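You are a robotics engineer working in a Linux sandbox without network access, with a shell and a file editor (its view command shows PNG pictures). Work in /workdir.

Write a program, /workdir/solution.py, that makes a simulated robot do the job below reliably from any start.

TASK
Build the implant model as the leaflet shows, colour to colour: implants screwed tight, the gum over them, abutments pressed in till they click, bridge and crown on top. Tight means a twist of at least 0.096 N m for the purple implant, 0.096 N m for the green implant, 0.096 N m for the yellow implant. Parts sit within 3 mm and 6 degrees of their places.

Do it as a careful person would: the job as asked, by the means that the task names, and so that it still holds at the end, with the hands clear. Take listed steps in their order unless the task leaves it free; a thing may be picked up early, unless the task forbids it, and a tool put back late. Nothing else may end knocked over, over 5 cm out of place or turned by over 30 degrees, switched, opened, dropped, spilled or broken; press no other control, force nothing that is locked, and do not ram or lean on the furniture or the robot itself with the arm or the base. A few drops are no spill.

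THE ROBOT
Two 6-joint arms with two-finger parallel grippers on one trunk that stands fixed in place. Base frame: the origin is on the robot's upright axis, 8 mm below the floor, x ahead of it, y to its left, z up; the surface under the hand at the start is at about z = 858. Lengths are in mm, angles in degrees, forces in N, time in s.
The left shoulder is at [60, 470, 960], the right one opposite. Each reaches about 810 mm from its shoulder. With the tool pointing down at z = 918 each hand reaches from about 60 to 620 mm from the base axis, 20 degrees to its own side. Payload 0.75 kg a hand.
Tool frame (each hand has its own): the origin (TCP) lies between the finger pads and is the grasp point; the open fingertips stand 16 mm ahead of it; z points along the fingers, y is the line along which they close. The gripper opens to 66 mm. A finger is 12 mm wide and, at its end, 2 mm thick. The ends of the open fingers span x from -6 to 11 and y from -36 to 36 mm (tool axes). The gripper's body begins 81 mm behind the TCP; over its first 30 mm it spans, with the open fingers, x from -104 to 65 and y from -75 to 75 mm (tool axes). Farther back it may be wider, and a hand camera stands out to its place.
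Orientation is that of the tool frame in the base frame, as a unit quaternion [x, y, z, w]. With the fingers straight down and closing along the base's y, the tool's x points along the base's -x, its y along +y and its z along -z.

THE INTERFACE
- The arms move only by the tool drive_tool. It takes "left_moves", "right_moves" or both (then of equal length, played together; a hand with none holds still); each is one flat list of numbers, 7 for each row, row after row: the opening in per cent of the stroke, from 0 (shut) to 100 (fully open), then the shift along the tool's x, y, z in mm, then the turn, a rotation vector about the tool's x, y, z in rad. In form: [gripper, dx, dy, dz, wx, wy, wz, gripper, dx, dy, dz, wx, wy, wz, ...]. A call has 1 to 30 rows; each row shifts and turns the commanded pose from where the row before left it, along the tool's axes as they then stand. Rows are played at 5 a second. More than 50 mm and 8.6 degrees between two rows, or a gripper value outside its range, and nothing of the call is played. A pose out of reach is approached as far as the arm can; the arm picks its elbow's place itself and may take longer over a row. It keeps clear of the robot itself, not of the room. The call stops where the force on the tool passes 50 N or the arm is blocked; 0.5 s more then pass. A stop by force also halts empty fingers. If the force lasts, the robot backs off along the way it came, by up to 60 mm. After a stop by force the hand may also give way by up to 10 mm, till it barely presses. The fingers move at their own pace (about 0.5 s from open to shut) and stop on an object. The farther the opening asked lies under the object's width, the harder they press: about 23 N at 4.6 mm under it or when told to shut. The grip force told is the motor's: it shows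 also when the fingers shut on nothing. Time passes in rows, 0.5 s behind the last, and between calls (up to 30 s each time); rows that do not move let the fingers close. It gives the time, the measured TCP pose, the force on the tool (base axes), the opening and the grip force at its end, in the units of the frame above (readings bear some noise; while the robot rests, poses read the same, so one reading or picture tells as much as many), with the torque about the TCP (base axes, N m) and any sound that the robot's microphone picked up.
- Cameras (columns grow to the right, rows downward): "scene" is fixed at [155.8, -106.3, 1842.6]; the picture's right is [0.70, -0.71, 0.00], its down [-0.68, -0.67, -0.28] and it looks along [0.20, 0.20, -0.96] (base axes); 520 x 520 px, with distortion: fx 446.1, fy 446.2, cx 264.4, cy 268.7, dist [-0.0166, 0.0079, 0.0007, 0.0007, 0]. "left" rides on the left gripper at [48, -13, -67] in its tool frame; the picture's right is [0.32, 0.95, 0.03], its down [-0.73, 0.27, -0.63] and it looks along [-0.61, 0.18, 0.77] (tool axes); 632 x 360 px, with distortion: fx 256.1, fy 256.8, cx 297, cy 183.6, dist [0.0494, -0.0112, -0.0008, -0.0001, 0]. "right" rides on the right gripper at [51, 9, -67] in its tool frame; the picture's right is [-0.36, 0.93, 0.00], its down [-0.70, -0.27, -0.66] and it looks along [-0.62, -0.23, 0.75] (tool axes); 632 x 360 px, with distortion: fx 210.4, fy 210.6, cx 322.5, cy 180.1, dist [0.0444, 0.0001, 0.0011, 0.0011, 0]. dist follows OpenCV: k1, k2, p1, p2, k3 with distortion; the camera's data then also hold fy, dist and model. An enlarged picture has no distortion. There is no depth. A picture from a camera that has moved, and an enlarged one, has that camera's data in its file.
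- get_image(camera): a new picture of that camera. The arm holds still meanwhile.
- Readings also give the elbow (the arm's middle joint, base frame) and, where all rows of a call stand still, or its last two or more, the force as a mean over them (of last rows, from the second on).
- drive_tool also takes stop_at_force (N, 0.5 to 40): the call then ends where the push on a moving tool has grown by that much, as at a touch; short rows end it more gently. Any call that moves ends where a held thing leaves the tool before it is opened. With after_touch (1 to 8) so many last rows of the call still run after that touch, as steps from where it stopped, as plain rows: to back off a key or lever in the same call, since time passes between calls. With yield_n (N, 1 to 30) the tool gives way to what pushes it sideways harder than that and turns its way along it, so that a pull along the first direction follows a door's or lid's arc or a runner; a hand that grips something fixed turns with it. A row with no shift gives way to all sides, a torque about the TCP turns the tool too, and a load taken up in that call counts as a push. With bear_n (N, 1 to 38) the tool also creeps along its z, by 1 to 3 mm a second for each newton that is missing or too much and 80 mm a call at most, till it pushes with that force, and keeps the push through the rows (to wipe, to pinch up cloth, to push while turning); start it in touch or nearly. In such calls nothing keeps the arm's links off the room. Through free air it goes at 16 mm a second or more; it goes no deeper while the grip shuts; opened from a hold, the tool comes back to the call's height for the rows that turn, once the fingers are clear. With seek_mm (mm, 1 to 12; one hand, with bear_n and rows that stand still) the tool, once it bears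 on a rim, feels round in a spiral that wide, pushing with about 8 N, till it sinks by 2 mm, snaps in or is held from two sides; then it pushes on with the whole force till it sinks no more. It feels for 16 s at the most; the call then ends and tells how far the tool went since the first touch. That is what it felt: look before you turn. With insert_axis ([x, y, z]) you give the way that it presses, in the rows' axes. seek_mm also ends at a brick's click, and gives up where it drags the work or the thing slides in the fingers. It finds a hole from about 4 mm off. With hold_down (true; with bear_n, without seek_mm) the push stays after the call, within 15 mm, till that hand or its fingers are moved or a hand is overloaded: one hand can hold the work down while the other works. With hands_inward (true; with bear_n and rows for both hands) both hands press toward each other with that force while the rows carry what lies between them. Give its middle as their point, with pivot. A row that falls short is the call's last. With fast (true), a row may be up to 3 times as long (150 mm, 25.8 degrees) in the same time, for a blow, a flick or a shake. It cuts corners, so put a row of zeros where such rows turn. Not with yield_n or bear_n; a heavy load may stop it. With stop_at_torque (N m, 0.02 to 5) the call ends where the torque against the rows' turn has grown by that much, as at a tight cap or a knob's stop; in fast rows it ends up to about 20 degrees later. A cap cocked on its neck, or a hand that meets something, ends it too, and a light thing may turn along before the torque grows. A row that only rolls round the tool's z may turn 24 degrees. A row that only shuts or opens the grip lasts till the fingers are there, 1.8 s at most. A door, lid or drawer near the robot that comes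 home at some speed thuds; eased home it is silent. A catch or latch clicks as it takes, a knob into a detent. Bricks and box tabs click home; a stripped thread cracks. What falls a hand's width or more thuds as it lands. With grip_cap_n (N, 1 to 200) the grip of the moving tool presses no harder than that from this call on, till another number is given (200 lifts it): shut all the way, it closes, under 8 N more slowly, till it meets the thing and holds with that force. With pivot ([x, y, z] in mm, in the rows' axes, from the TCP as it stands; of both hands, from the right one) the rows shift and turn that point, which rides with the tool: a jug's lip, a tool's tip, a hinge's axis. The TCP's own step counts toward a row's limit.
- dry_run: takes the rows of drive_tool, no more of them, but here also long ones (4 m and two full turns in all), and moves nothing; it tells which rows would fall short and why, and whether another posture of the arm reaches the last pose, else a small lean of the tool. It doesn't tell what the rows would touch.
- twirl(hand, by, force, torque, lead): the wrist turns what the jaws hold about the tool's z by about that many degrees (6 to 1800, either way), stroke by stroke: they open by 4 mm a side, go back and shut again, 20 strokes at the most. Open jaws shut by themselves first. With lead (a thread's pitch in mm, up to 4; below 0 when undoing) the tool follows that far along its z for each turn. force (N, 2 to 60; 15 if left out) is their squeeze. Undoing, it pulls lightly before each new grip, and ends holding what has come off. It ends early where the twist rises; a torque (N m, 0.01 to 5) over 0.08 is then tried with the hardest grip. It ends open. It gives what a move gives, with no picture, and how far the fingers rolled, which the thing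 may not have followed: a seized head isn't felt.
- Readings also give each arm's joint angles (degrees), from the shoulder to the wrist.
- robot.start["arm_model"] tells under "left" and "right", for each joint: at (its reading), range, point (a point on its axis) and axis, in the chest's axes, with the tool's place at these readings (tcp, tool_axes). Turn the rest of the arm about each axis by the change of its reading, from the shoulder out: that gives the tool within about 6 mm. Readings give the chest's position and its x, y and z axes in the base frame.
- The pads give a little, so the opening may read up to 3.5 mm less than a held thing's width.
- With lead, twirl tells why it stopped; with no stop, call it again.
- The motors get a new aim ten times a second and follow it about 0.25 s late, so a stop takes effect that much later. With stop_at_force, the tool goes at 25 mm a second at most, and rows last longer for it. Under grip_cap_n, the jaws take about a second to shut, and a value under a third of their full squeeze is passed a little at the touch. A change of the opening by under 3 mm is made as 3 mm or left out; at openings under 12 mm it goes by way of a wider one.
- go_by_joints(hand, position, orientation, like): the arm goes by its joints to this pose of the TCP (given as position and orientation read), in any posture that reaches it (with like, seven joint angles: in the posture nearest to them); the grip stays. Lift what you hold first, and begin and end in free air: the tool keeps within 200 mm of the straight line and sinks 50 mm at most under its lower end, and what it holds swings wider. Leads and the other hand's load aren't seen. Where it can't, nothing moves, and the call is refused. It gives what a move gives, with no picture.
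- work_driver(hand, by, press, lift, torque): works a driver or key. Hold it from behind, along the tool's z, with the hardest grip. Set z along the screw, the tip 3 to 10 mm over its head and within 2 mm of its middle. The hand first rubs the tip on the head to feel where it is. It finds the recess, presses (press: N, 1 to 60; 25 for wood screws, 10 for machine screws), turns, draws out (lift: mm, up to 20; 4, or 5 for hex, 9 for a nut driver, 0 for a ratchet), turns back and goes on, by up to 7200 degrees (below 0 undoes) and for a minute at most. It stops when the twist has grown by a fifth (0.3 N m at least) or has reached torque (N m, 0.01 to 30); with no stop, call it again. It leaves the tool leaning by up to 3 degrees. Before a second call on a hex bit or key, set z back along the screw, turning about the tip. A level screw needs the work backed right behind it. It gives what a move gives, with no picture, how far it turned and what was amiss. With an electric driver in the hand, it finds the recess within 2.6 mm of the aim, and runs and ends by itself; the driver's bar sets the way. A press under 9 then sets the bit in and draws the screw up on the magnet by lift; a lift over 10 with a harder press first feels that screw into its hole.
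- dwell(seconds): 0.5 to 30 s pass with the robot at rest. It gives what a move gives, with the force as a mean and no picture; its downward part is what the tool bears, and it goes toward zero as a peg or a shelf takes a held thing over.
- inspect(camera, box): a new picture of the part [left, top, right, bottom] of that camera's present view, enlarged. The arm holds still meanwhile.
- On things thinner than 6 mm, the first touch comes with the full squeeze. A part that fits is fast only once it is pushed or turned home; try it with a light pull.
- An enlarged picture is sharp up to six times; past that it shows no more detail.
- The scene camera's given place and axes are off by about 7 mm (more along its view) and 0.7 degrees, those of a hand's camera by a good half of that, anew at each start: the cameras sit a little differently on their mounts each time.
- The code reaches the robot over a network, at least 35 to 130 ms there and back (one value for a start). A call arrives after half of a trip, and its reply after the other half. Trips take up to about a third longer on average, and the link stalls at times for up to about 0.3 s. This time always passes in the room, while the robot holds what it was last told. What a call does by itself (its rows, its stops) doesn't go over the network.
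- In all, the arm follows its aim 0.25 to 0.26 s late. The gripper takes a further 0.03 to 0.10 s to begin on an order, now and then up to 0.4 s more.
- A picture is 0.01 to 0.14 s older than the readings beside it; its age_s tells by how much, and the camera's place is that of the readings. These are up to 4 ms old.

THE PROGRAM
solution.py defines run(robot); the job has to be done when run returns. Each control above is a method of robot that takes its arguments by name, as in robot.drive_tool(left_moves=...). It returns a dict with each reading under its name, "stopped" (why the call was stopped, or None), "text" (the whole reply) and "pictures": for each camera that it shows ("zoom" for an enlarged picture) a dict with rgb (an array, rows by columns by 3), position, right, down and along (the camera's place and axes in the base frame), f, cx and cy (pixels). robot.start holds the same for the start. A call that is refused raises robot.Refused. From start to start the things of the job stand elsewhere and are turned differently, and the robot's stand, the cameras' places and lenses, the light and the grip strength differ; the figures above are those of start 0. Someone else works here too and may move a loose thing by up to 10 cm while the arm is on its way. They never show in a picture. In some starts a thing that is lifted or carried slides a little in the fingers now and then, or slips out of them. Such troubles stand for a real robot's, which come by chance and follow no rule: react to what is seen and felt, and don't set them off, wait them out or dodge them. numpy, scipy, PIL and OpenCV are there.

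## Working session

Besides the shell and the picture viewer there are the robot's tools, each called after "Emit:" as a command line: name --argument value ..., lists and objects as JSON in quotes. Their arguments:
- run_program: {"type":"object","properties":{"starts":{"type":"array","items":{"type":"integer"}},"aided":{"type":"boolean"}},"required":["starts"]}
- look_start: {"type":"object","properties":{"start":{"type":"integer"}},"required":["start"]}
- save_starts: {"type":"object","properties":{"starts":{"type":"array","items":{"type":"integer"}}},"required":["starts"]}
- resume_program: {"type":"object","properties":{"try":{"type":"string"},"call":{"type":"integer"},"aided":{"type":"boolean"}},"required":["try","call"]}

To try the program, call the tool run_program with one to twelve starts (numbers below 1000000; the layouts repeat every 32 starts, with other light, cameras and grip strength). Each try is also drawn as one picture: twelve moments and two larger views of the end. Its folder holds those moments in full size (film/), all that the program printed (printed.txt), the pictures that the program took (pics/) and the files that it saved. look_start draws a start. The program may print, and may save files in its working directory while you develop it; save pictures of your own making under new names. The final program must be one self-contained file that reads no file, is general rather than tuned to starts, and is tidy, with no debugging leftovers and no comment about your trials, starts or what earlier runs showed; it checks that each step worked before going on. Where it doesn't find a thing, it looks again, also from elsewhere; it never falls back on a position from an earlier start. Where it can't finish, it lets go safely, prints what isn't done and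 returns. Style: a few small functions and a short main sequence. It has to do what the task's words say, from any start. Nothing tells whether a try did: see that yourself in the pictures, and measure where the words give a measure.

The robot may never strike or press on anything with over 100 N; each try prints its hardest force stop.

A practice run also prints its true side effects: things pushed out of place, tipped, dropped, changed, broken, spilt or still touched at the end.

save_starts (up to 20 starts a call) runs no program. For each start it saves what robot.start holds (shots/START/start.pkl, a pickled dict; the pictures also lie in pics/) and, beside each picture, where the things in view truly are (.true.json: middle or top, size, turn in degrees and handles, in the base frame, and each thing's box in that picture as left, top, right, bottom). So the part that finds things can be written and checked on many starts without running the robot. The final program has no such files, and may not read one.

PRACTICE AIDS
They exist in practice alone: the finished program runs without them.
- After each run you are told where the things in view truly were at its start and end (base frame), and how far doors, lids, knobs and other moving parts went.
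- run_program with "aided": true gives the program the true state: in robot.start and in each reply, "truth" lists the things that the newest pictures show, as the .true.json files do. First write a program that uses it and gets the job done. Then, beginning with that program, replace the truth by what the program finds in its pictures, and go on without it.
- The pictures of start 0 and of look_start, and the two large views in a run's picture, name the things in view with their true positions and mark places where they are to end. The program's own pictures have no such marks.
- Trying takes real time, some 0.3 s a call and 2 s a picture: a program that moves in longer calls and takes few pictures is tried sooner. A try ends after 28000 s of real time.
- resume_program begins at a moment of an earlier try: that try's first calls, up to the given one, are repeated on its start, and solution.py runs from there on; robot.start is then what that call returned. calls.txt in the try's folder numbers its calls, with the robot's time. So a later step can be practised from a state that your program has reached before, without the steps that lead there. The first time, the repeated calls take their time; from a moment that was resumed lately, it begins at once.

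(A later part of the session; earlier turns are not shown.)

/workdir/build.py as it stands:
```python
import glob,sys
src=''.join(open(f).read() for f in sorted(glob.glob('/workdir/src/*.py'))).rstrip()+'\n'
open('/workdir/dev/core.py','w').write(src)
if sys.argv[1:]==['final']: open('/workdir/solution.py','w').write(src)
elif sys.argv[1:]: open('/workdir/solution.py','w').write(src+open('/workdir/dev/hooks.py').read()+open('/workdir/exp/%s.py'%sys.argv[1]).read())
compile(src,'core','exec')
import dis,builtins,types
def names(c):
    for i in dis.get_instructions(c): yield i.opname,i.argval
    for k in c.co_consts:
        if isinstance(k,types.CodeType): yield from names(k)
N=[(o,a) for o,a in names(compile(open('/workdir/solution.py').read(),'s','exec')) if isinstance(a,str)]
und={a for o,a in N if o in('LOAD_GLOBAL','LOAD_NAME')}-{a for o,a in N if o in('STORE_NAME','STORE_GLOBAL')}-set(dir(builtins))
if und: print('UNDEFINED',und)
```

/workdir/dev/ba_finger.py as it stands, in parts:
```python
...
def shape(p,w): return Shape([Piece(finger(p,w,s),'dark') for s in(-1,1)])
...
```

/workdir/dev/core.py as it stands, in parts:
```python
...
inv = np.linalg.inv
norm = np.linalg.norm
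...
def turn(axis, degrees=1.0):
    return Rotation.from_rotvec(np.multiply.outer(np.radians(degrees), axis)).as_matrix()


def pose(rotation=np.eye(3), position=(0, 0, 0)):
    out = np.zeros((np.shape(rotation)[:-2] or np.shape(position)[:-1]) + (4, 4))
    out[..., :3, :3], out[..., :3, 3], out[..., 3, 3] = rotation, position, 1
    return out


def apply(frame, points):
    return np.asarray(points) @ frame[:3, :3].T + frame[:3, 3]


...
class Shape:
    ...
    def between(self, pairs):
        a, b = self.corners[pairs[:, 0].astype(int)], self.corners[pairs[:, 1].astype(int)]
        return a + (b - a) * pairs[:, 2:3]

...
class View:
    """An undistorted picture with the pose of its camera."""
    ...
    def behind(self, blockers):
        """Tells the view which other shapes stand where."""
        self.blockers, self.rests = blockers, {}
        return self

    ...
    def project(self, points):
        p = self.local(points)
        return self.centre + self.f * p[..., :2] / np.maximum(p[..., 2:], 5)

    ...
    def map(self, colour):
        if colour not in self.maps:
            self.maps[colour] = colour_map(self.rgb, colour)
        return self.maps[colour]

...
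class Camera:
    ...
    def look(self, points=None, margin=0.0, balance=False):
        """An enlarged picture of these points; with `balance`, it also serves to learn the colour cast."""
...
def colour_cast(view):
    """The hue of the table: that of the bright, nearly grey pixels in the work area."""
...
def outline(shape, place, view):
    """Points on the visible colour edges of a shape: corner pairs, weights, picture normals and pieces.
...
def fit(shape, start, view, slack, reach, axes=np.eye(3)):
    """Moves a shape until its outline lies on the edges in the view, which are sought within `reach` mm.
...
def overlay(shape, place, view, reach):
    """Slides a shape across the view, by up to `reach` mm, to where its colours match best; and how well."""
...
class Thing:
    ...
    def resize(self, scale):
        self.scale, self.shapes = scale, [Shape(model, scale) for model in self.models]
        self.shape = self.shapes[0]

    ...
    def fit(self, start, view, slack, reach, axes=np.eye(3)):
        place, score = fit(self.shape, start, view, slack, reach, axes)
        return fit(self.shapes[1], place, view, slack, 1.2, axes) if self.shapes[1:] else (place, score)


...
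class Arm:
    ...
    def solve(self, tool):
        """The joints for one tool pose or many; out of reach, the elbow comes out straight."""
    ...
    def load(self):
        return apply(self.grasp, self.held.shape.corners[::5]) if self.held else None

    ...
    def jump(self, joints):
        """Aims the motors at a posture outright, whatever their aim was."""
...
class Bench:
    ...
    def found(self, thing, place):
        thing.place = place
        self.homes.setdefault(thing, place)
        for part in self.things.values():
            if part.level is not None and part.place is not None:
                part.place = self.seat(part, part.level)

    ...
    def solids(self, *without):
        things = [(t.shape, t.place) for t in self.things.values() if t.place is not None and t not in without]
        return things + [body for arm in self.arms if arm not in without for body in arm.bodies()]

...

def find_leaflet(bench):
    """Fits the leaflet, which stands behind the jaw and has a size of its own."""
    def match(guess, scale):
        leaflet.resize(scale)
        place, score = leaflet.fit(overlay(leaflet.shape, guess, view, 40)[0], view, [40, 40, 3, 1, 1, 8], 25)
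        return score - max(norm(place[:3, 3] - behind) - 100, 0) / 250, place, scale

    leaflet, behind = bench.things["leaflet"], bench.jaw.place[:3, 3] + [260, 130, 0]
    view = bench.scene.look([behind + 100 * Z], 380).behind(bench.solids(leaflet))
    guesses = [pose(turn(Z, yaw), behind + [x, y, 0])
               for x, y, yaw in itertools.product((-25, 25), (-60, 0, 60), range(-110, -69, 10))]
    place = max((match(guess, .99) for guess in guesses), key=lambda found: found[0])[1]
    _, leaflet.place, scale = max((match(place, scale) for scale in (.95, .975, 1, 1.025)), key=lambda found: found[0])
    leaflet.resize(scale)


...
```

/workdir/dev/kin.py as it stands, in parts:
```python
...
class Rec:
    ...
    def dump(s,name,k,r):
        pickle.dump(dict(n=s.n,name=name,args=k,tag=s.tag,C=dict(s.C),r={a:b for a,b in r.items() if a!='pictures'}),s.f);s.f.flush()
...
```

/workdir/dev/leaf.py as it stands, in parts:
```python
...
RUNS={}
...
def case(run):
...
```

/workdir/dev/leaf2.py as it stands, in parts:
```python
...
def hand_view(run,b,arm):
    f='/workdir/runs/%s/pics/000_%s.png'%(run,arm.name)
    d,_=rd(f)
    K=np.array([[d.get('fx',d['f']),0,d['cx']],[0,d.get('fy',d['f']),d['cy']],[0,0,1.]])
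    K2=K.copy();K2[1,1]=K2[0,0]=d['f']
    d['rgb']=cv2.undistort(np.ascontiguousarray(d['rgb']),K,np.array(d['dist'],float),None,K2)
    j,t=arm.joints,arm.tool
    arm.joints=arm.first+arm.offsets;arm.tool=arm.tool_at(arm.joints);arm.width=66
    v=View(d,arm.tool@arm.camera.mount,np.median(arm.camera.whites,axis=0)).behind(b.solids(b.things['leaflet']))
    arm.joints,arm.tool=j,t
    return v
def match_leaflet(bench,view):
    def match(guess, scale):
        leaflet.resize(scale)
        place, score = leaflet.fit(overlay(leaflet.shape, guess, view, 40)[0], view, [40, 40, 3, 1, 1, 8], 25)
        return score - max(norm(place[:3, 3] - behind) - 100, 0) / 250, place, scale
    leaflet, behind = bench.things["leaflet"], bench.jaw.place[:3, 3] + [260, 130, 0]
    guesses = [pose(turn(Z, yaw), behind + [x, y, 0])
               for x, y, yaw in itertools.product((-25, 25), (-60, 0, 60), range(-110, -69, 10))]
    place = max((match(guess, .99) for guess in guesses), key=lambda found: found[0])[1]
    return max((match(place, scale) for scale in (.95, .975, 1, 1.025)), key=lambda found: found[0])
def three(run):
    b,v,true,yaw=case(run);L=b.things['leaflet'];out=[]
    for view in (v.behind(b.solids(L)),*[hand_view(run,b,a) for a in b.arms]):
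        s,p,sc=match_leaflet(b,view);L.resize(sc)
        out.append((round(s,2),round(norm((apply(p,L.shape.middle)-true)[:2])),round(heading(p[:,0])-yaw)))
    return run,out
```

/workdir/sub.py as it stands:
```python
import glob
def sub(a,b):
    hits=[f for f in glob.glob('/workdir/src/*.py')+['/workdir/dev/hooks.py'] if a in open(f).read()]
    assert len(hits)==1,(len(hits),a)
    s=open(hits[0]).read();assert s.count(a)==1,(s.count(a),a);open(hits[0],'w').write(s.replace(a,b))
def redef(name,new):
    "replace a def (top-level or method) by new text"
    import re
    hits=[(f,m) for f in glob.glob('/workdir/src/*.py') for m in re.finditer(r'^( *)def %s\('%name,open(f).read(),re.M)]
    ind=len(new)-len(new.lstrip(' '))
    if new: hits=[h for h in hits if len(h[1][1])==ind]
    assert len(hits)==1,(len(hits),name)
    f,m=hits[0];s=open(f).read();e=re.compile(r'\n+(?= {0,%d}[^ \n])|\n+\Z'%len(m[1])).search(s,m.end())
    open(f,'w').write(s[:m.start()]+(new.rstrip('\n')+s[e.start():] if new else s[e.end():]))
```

View /workdir/tmp/m.png

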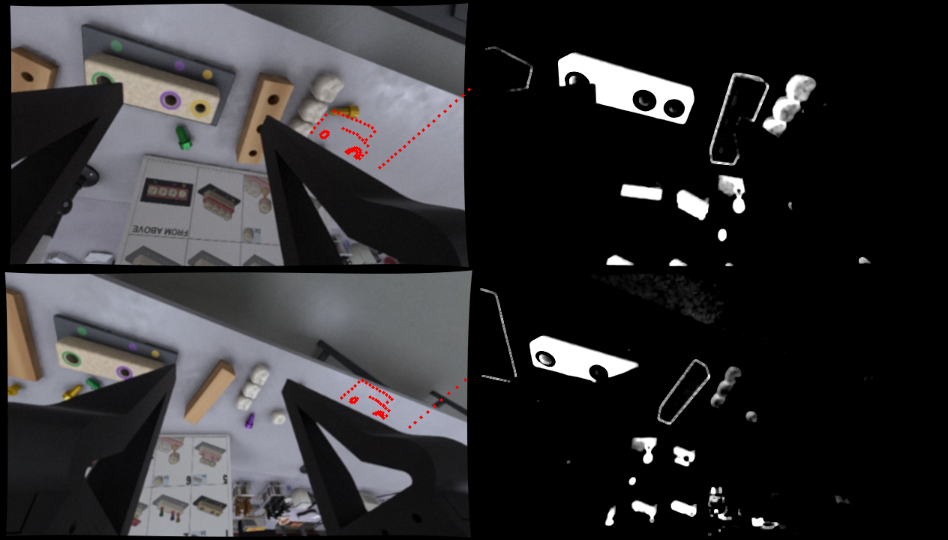

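```bash
cd /workdir; grep -n "def restore" -A28 dev/hooks.py; grep -n "def snapshot" -A14 dev/hooks.py; head -3 runs/056_start234/moves.txt; cat runs/056_start234/pics/000_left.json
```

```text
69:def restore(robot,path):
70-    st=pickle.load(open(path,'rb'));M={'first lamp':'right lamp','second lamp':'left lamp'}
71-    for key in ('things','homes'): st[key]={M.get(n,n):(dict(v,name=M.get(n,n)) if key=='things' else v) for n,v in st.get(key,{}).items()}
72-    robot.start={**st['reply'],'pictures':dict(zip(('left','right','scene'),[c[2] for c in st['cams']]))};robot.n=st['n'];robot.T={**st['T'],**robot.T}
73-    robot.start['clock']=0;b=Bench(robot);b.table=st['table'];b.top=Piece(st['top']);b.homes={b.things[n]:p for n,p in st.get('homes',{}).items()}
74-    for n,d in st['things'].items(): vars(b.things[n]).update(d);b.things[n].resize(d['scale'])
75-    b.fence_off(pole_model,[t.place for t in b.things.values() if t.kind=='lamp' and t.place is not None])
76-    if b.things['gum'].level is not None: b.fix(b.things['gum'],0)
77-    for c,d in zip([a.camera for a in b.arms]+[b.scene],st['cams']): c.mount,c.whites=d[:2]
78-    for a,d in zip(b.arms,st['arms']): vars(a).update(d);a.held=b.things.get(d['held']);a.note(robot.start)
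79-    return b
80-def begin(robot):
81-    global SPY
82-    sys.stdout=open('out.txt','w',buffering=1);os.makedirs('fits',exist_ok=True);SPY=Spy(robot);return SPY
83-def st(arm,tag=''): print('   ',tag,SPY.n,'tool',short(arm.tool),'lag',np.round(arm.aim+arm.offsets-arm.joints,1),'w',arm.width,'F',arm.reply[arm.name+'_contact_force'],arm.reply[arm.name+'_moment'],arm.held and short(inv(B.seat(arm.held,0))@arm.held.place) or '')
84-def tr(b,*names):
85-    b.scene.look(b.jaw.corners(),20)
86-    print('    T',*[(n,r['centre'],r['tilt'],r['yaw']) for n in ('jaw',)+names for r in [SPY.T[TRUE.get(n,n)]]])
87-def after(name,f):
88-    owner,_,n=name.rpartition('.');o=getattr(globals()[owner],n) if owner else globals()[n]
89-    def g(*a,**k):
90-        r=o(*a,**k);f(*a);return r
91-    setattr(globals()[owner],n,g) if owner else globals().update({n:g})
92-
93-def wrap(d): return (d+180)%360-180
63:def snapshot(b):
64-    st=dict(table=b.table,things={n:{k:v for k,v in vars(t).items() if k not in('shape','shapes','models','attitudes','odd')} for n,t in b.things.items()},
65-      cams=[(c.mount,c.whites,c.whole) for c in [a.camera for a in b.arms]+[b.scene]],
66-      arms=[dict({k:getattr(a,k) for k in('offsets','slack','opening','grasp','aim','clicks')},held=a.held and a.held.name) for a in b.arms],
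67-      reply={k:v for a in b.arms for k,v in a.reply.items() if k.startswith(a.name)},n=SPY.n,T=SPY.T,extra={},homes={t.name:p for t,p in b.homes.items()},top=b.top.corners)
68-    pickle.dump(st,open('state_%d.pkl'%SPY.n,'wb'));print('SNAPSHOT',SPY.n)
69-def restore(robot,path):
70-    st=pickle.load(open(path,'rb'));M={'first lamp':'right lamp','second lamp':'left lamp'}
71-    for key in ('things','homes'): st[key]={M.get(n,n):(dict(v,name=M.get(n,n)) if key=='things' else v) for n,v in st.get(key,{}).items()}
72-    robot.start={**st['reply'],'pictures':dict(zip(('left','right','scene'),[c[2] for c in st['cams']]))};robot.n=st['n'];robot.T={**st['T'],**robot.T}
73-    robot.start['clock']=0;b=Bench(robot);b.table=st['table'];b.top=Piece(st['top']);b.homes={b.things[n]:p for n,p in st.get('homes',{}).items()}
74-    for n,d in st['things'].items(): vars(b.things[n]).update(d);b.things[n].resize(d['scale'])
75-    b.fence_off(pole_model,[t.place for t in b.things.values() if t.kind=='lamp' and t.place is not None])
76-    if b.things['gum'].level is not None: b.fix(b.things['gum'],0)
77-    for c,d in zip([a.camera for a in b.arms]+[b.scene],st['cams']): c.mount,c.whites=d[:2]
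1 prepare run l [87.3, 172.7, 1074.9] [ 84.7 -11.2  99.5   0.1  92.1   0.2] 66.0 F [1.9, -10.9, 6.1] [0.27, -0.08, 0.02]
2 prepare run r [87.0, -173.4, 1074.9] [ 84.8 -11.2  99.5   0.   92.3   0.5] 66.0 F [1.2, 10.7, 6.7] [-0.33, 0.07, -0.02]
8 follow travel l [362.8, 202.1, 997.0] [ 18.6  13.1 100.9  52.6  83.3 -43. ] 66.0 F [0.3, 0.1, 4.0] [0.1, 0.12, -0.15]
{"position": [229.5, 72.9, 1149.9], "right": [-0.2638, 0.9627, 0.0591], "down": [0.7918, 0.1812, 0.5832], "along": [0.5508, 0.2007, -0.8102], "f": 260.8, "cx": 299.3, "cy": 177.7, "fy": 260.3, "dist": [0.0825, -0.0345, -0.0002, -0.0011, 0], "model": "radial", "age_s": 0.045}
```

```bash
cd /workdir; python - <<'EOF'
s=open('dev/leaf2.py').read()
s=s.replace("d,_=rd(f)","d,cam=rd(f)").replace("arm.joints=arm.first+arm.offsets;","arm.joints=arm.solve(cam@inv(arm.camera.mount))+arm.offsets;")
s=s.replace("np.median(arm.camera.whites,axis=0)","colour_cast(View(d,arm.tool@arm.camera.mount,1))")
open('dev/leaf2.py','w').write(s)
EOF
cd dev; cat > /workdir/tmp/ev3.py <<'EOF'
from leaf2 import *
cv2.setNumThreads(1)
with Pool(os.cpu_count()) as p: R=p.map(three,list(RUNS.values()))
pickle.dump(R,open('/workdir/tmp/leaf3.pkl','wb'))
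A=np.array([o for r,o in R])
for k in range(3):
    a=A[:,k]; print(k,'score pct',np.percentile(a[:,0],[0,5,25,50,75]),'err pct',np.percentile(a[:,1],[25,50,75,90,95,100]))
    for lo,hi in ((-9,.25),(.25,.35),(.35,.45),(.45,.6),(.6,2)):
        m=(a[:,0]>=lo)&(a[:,0]<hi)
        if m.any(): print('   ',lo,hi,m.sum(),np.sort(a[m,1])[::-1][:12])
for r,o in R:
    if o[0][0]<.5: print(r,[tuple(map(float,x)) for x in o])
ims=[]
for run in ('056_start234','056_start224'):
    b,v,true,yaw=case(run);L=b.things['leaflet'];L.resize(.99)
    P=pose(turn(Z,yaw),[0,0,b.table]);P[:2,3]=true[:2]-(P[:3,:3]@L.shape.middle)[:2]
    a=b.arms[0];view=hand_view(run,b,a)
    im=np.ascontiguousarray(np.clip(view.rgb,0,255).astype(np.uint8)[:,:,::-1])
    for s,p in ((L.shape,P),(b.jaw.shape,b.jaw.place)):
        f,w=outline(s,p,view)
        for q in view.project(apply(p,s.between(f))): cv2.circle(im,tuple(map(int,q)),2,(0,0,255),-1)
    print(L.fit(P,view,[40,40,3,1,1,8],25)[1])
    ims.append(np.hstack([im,cv2.cvtColor(np.uint8(view.map('paper')*255),cv2.COLOR_GRAY2BGR)]))
cv2.imwrite('/workdir/tmp/m.png',cv2.resize(np.vstack(ims),None,fx=.75,fy=.75))
EOF
python -u - < /workdir/tmp/ev3.py
```

```text
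0 score pct [0.3 0.5 0.8 0.9 0.9] err pct [  2.   3.   5.   7.  10. 176.]
    0.25 0.35 2 [75. 10.]
    0.35 0.45 2 [176.  55.]
    0.45 0.6 3 [6. 5. 2.]
    0.6 2 85 [12. 10.  7.  7.  7.  7.  7.  6.  6.  6.  6.  6.]
1 score pct [-0.1  0.   0.6  0.8  0.9] err pct [  8.   12.   17.   60.3  96.3 138. ]
    -9 0.25 11 [138. 129. 122. 120. 104.  90.  78.  75.  63.  53.  42.]
    0.35 0.45 3 [54. 22. 13.]
    0.45 0.6 5 [61. 45. 43. 11.  5.]
    0.6 2 73 [52. 21. 21. 19. 18. 18. 17. 17. 17. 16. 16. 16.]
2 score pct [-1.2 -0.5  0.2  0.4  0.6] err pct [ 10.   14.   97.2 172.6 239.8 387. ]
    -9 0.25 29 [387. 351. 347. 313. 264. 220. 196. 183. 181. 173. 169. 169.]
    0.25 0.35 9 [134. 116. 104.  96.  75.  22.  19.  17.  11.]
    0.35 0.45 14 [30. 18. 16. 15. 12. 11. 11. 11. 11.  8.  8.  8.]
    0.45 0.6 21 [19. 16. 13. 13. 13. 13. 13. 11. 11. 11.  9.  8.]
    0.6 2 19 [25. 21. 21. 19. 16. 16. 13. 12. 12. 11. 10. 10.]
050_start176 [(0.28, 10.0, 1.0), (0.76, 14.0, -2.0), (0.65, 10.0, 3.0)]
056_start234 [(0.31, 75.0, 0.0), (0.98, 8.0, -1.0), (0.16, 169.0, 16.0)]
062_start56 [(0.38, 176.0, -5.0), (-0.07, 63.0, -7.0), (-0.32, 181.0, 2.0)]
062_start63 [(0.41, 55.0, 31.0), (0.94, 10.0, 1.0), (0.59, 7.0, 1.0)]
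0.748000589410163
0.5997162872444464
```

View /workdir/tmp/m.png

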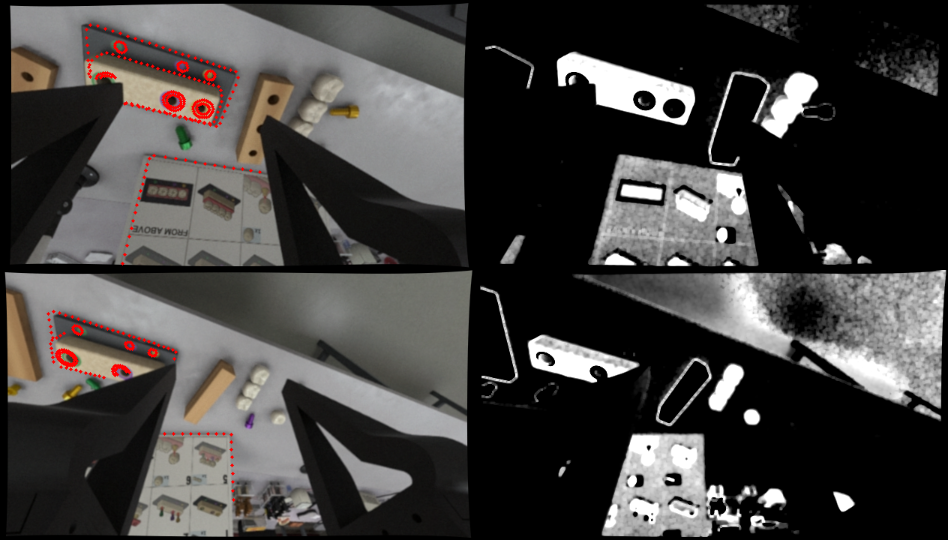

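```bash
cd /workdir; python - <<'EOF'
from sub import *
redef('find_leaflet','''def match_leaflet(leaflet, view, spot):
    """Score, pose and size of the best fit round a spot; the leaflet has a size of its own."""
    def match(guess, scale):
        leaflet.resize(scale)
        place, score = leaflet.fit(overlay(leaflet.shape, guess, view, 40)[0], view, [40, 40, 3, 1, 1, 8], 25)
        return score - max(norm(place[:3, 3] - spot) - 100, 0) / 250, place, scale

    guesses = [pose(turn(Z, yaw), spot + [x, y, 0])
               for x, y, yaw in itertools.product((-25, 25), (-60, 0, 60), range(-110, -69, 10))]
    place = max((match(guess, .99) for guess in guesses), key=lambda found: found[0])[1]
    return max((match(place, scale) for scale in (.95, .975, 1, 1.025)), key=lambda found: found[0])


def find_leaflet(bench):
    """Looks behind the jaw with the scene camera and, while in doubt, with the hands' from where they began."""
    leaflet, spot = bench.things["leaflet"], bench.jaw.place[:3, 3] + [260, 130, 0]
    best = match_leaflet(leaflet, bench.scene.look([spot + 100 * Z], 380).behind(bench.solids(leaflet)), spot)
    for arm in bench.arms:
        if best[0] < .5:
            arm.jump(arm.first)
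            view = arm.camera.look().behind(bench.solids(leaflet))
            arm.jump(arm.parked)
            best = max(best, match_leaflet(leaflet, view, spot), key=lambda found: found[0])
    leaflet.place = best[1]
    leaflet.resize(best[2])
''')
s=open('dev/leaf2.py').read()
s=s.replace("colour_cast(View(d,arm.tool@arm.camera.mount,1))","whites_of(run,d)")
s=s.replace("def match_leaflet(bench,view):","""def whites_of(run,d):
    fs=sorted(glob.glob('/workdir/runs/'+run+'/pics/*_zoom.png'),key=lambda f:int(f.split('/')[-1].split('_')[0]))[:70]
    fs=[f for f in fs if abs(json.load(open(f[:-3]+'json'))['position'][2]-1050)<300]
    fs=fs[:12] if d['position'][1]>0 else fs[12:24]
    return np.median([colour_cast(View(*rd(f),1)) for f in fs],axis=0)
def old_match(bench,view):""").replace("match_leaflet(b,view)","match_leaflet(L,view,b.jaw.place[:3,3]+[260,130,0])")
open('dev/leaf2.py','w').write(s)
EOF
python build.py all >/dev/null; cd dev; python -u - < /workdir/tmp/ev3.py
```

```text
0 score pct [0.3 0.5 0.8 0.9 0.9] err pct [  2.   3.   5.   7.  10. 176.]
    0.25 0.35 2 [75. 10.]
    0.35 0.45 2 [176.  55.]
    0.45 0.6 3 [6. 5. 2.]
    0.6 2 85 [12. 10.  7.  7.  7.  7.  7.  6.  6.  6.  6.  6.]
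1 score pct [-0.4 -0.   0.2  0.3  0.7] err pct [ 15.8  45.5  92.2 118.7 123.7 217. ]
    -9 0.25 41 [217. 155. 129. 127. 121. 120. 120. 119. 119. 116. 115. 111.]
    0.25 0.35 16 [160.  93.  91.  83.  82.  82.  79.  74.  59.  43.  39.  23.]
    0.35 0.45 3 [38. 30. 11.]
    0.45 0.6 5 [53. 48. 31. 18. 17.]
    0.6 2 27 [25. 21. 20. 19. 18. 17. 16. 15. 15. 15. 14. 13.]
2 score pct [-1.2 -0.5  0.   0.2  0.3] err pct [ 37.8  90.  132.  183.6 242.6 387. ]
    -9 0.25 62 [387. 351. 347. 313. 264. 225. 220. 203. 196. 185. 171. 161.]
    0.25 0.35 8 [110. 101.  97.  96.  91.  82.  74.  18.]
    0.35 0.45 7 [112.  21.  17.  15.  10.   8.   4.]
    0.45 0.6 10 [34. 19. 14. 13. 10.  9.  9.  7.  7.  4.]
    0.6 2 5 [15.  9.  8.  6.  3.]
050_start176 [(0.28, 10.0, 1.0), (0.21, 119.0, 4.0), (0.26, 82.0, 2.0)]
056_start234 [(0.31, 75.0, 0.0), (0.32, 93.0, 1.0), (-0.07, 140.0, -20.0)]
062_start56 [(0.38, 176.0, -5.0), (-0.07, 63.0, -7.0), (-0.05, 151.0, -2.0)]
062_start63 [(0.41, 55.0, 31.0), (0.28, 8.0, -19.0), (0.19, 79.0, 6.0)]
0.14858219918546642
0.15923628569944645
```

View /workdir/tmp/m.png

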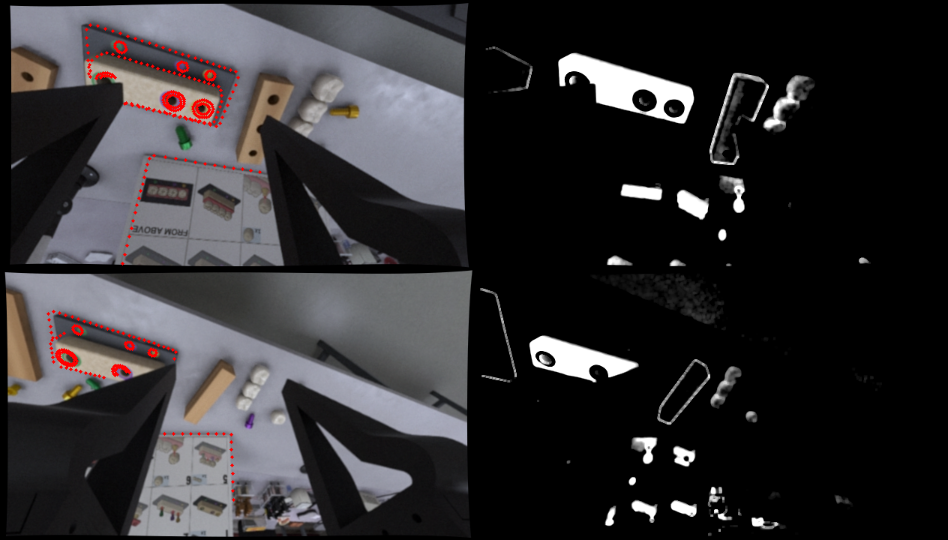

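```bash
cd /workdir/dev; python -u - <<'EOF'
from leaf2 import *
np.set_printoptions(precision=3,suppress=True,linewidth=200)
for run in ('056_start234','056_start224','062_start58','062_start56'):
    R='/workdir/runs/'+run+'/pics/'
    fs=sorted(glob.glob(R+'*_zoom.png'),key=lambda f:int(f.split('/')[-1].split('_')[0]))[:70]
    hs=[f for f in fs if abs(json.load(open(f[:-3]+'json'))['position'][2]-1050)<200][:14]
    c=lambda f:(lambda h:(h[2]-h[1])/h[1])(colour_cast(View(*rd(f),1)))
    print(run,'start left %.3f'%c(R+'000_left.png'),np.array([c(f) for f in hs]),'| scene start %.3f'%c(R+'000_scene.png'),np.array([c(f) for f in fs[:3]]))
    print('    ',[os.path.basename(f)[:3] for f in hs],rd(hs[0])[0]['position'],rd(R+'000_left.png')[0]['position'])
EOF
```

```text
056_start234 start left -0.020 [-0.084 -0.088 -0.084 -0.087 -0.108 -0.117 -0.086 -0.083 -0.082 -0.082 -0.126 -0.097 -0.131 -0.084] | scene start -0.102 [-0.104 -0.105 -0.101]
     ['010', '012', '015', '017', '020', '022', '026', '028', '031', '033', '036', '038', '044', '046'] [346.7, 277.1, 1029.4] [229.5, 72.9, 1149.9]
056_start224 start left 0.027 [-0.048 -0.049 -0.049 -0.048 -0.049 -0.048 -0.049 -0.049 -0.049 -0.049 -0.05  -0.049 -0.053 -0.054] | scene start -0.077 [-0.077 -0.078 -0.076]
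     ['010', '012', '015', '017', '020', '022', '024', '027', '029', '032', '034', '036', '041', '044'] [432.0, 256.3, 1044.1] [248.2, 170.7, 1201.3]
062_start58 start left -0.040 [0.031 0.032 0.037 0.037 0.037 0.034 0.023 0.038 0.036 0.025 0.038 0.039 0.04  0.029] | scene start 0.107 [0.109 0.106 0.111]
     ['040', '041', '047', '050', '052', '055', '057', '060', '064', '066', '069', '071', '074', '076'] [211.1, 107.0, 1151.2] [214.4, 104.4, 1146.8]
062_start56 start left 0.075 [ 0.    -0.003  0.    -0.    -0.004  0.    -0.001 -0.025 -0.026 -0.025 -0.025 -0.026 -0.026 -0.007] | scene start -0.011 [-0.011 -0.009 -0.012]
     ['034', '038', '042', '046', '050', '054', '058', '062', '063', '066', '067', '071', '072', '078'] [324.3, 649.2, 1131.8] [327.0, 651.9, 1128.9]
```

```bash
cd /workdir; awk 'length>120' src/*.py; python build.py all; rm -rf tmp/src_063; cp -r src tmp/src_063
```

```text
(no output)
```

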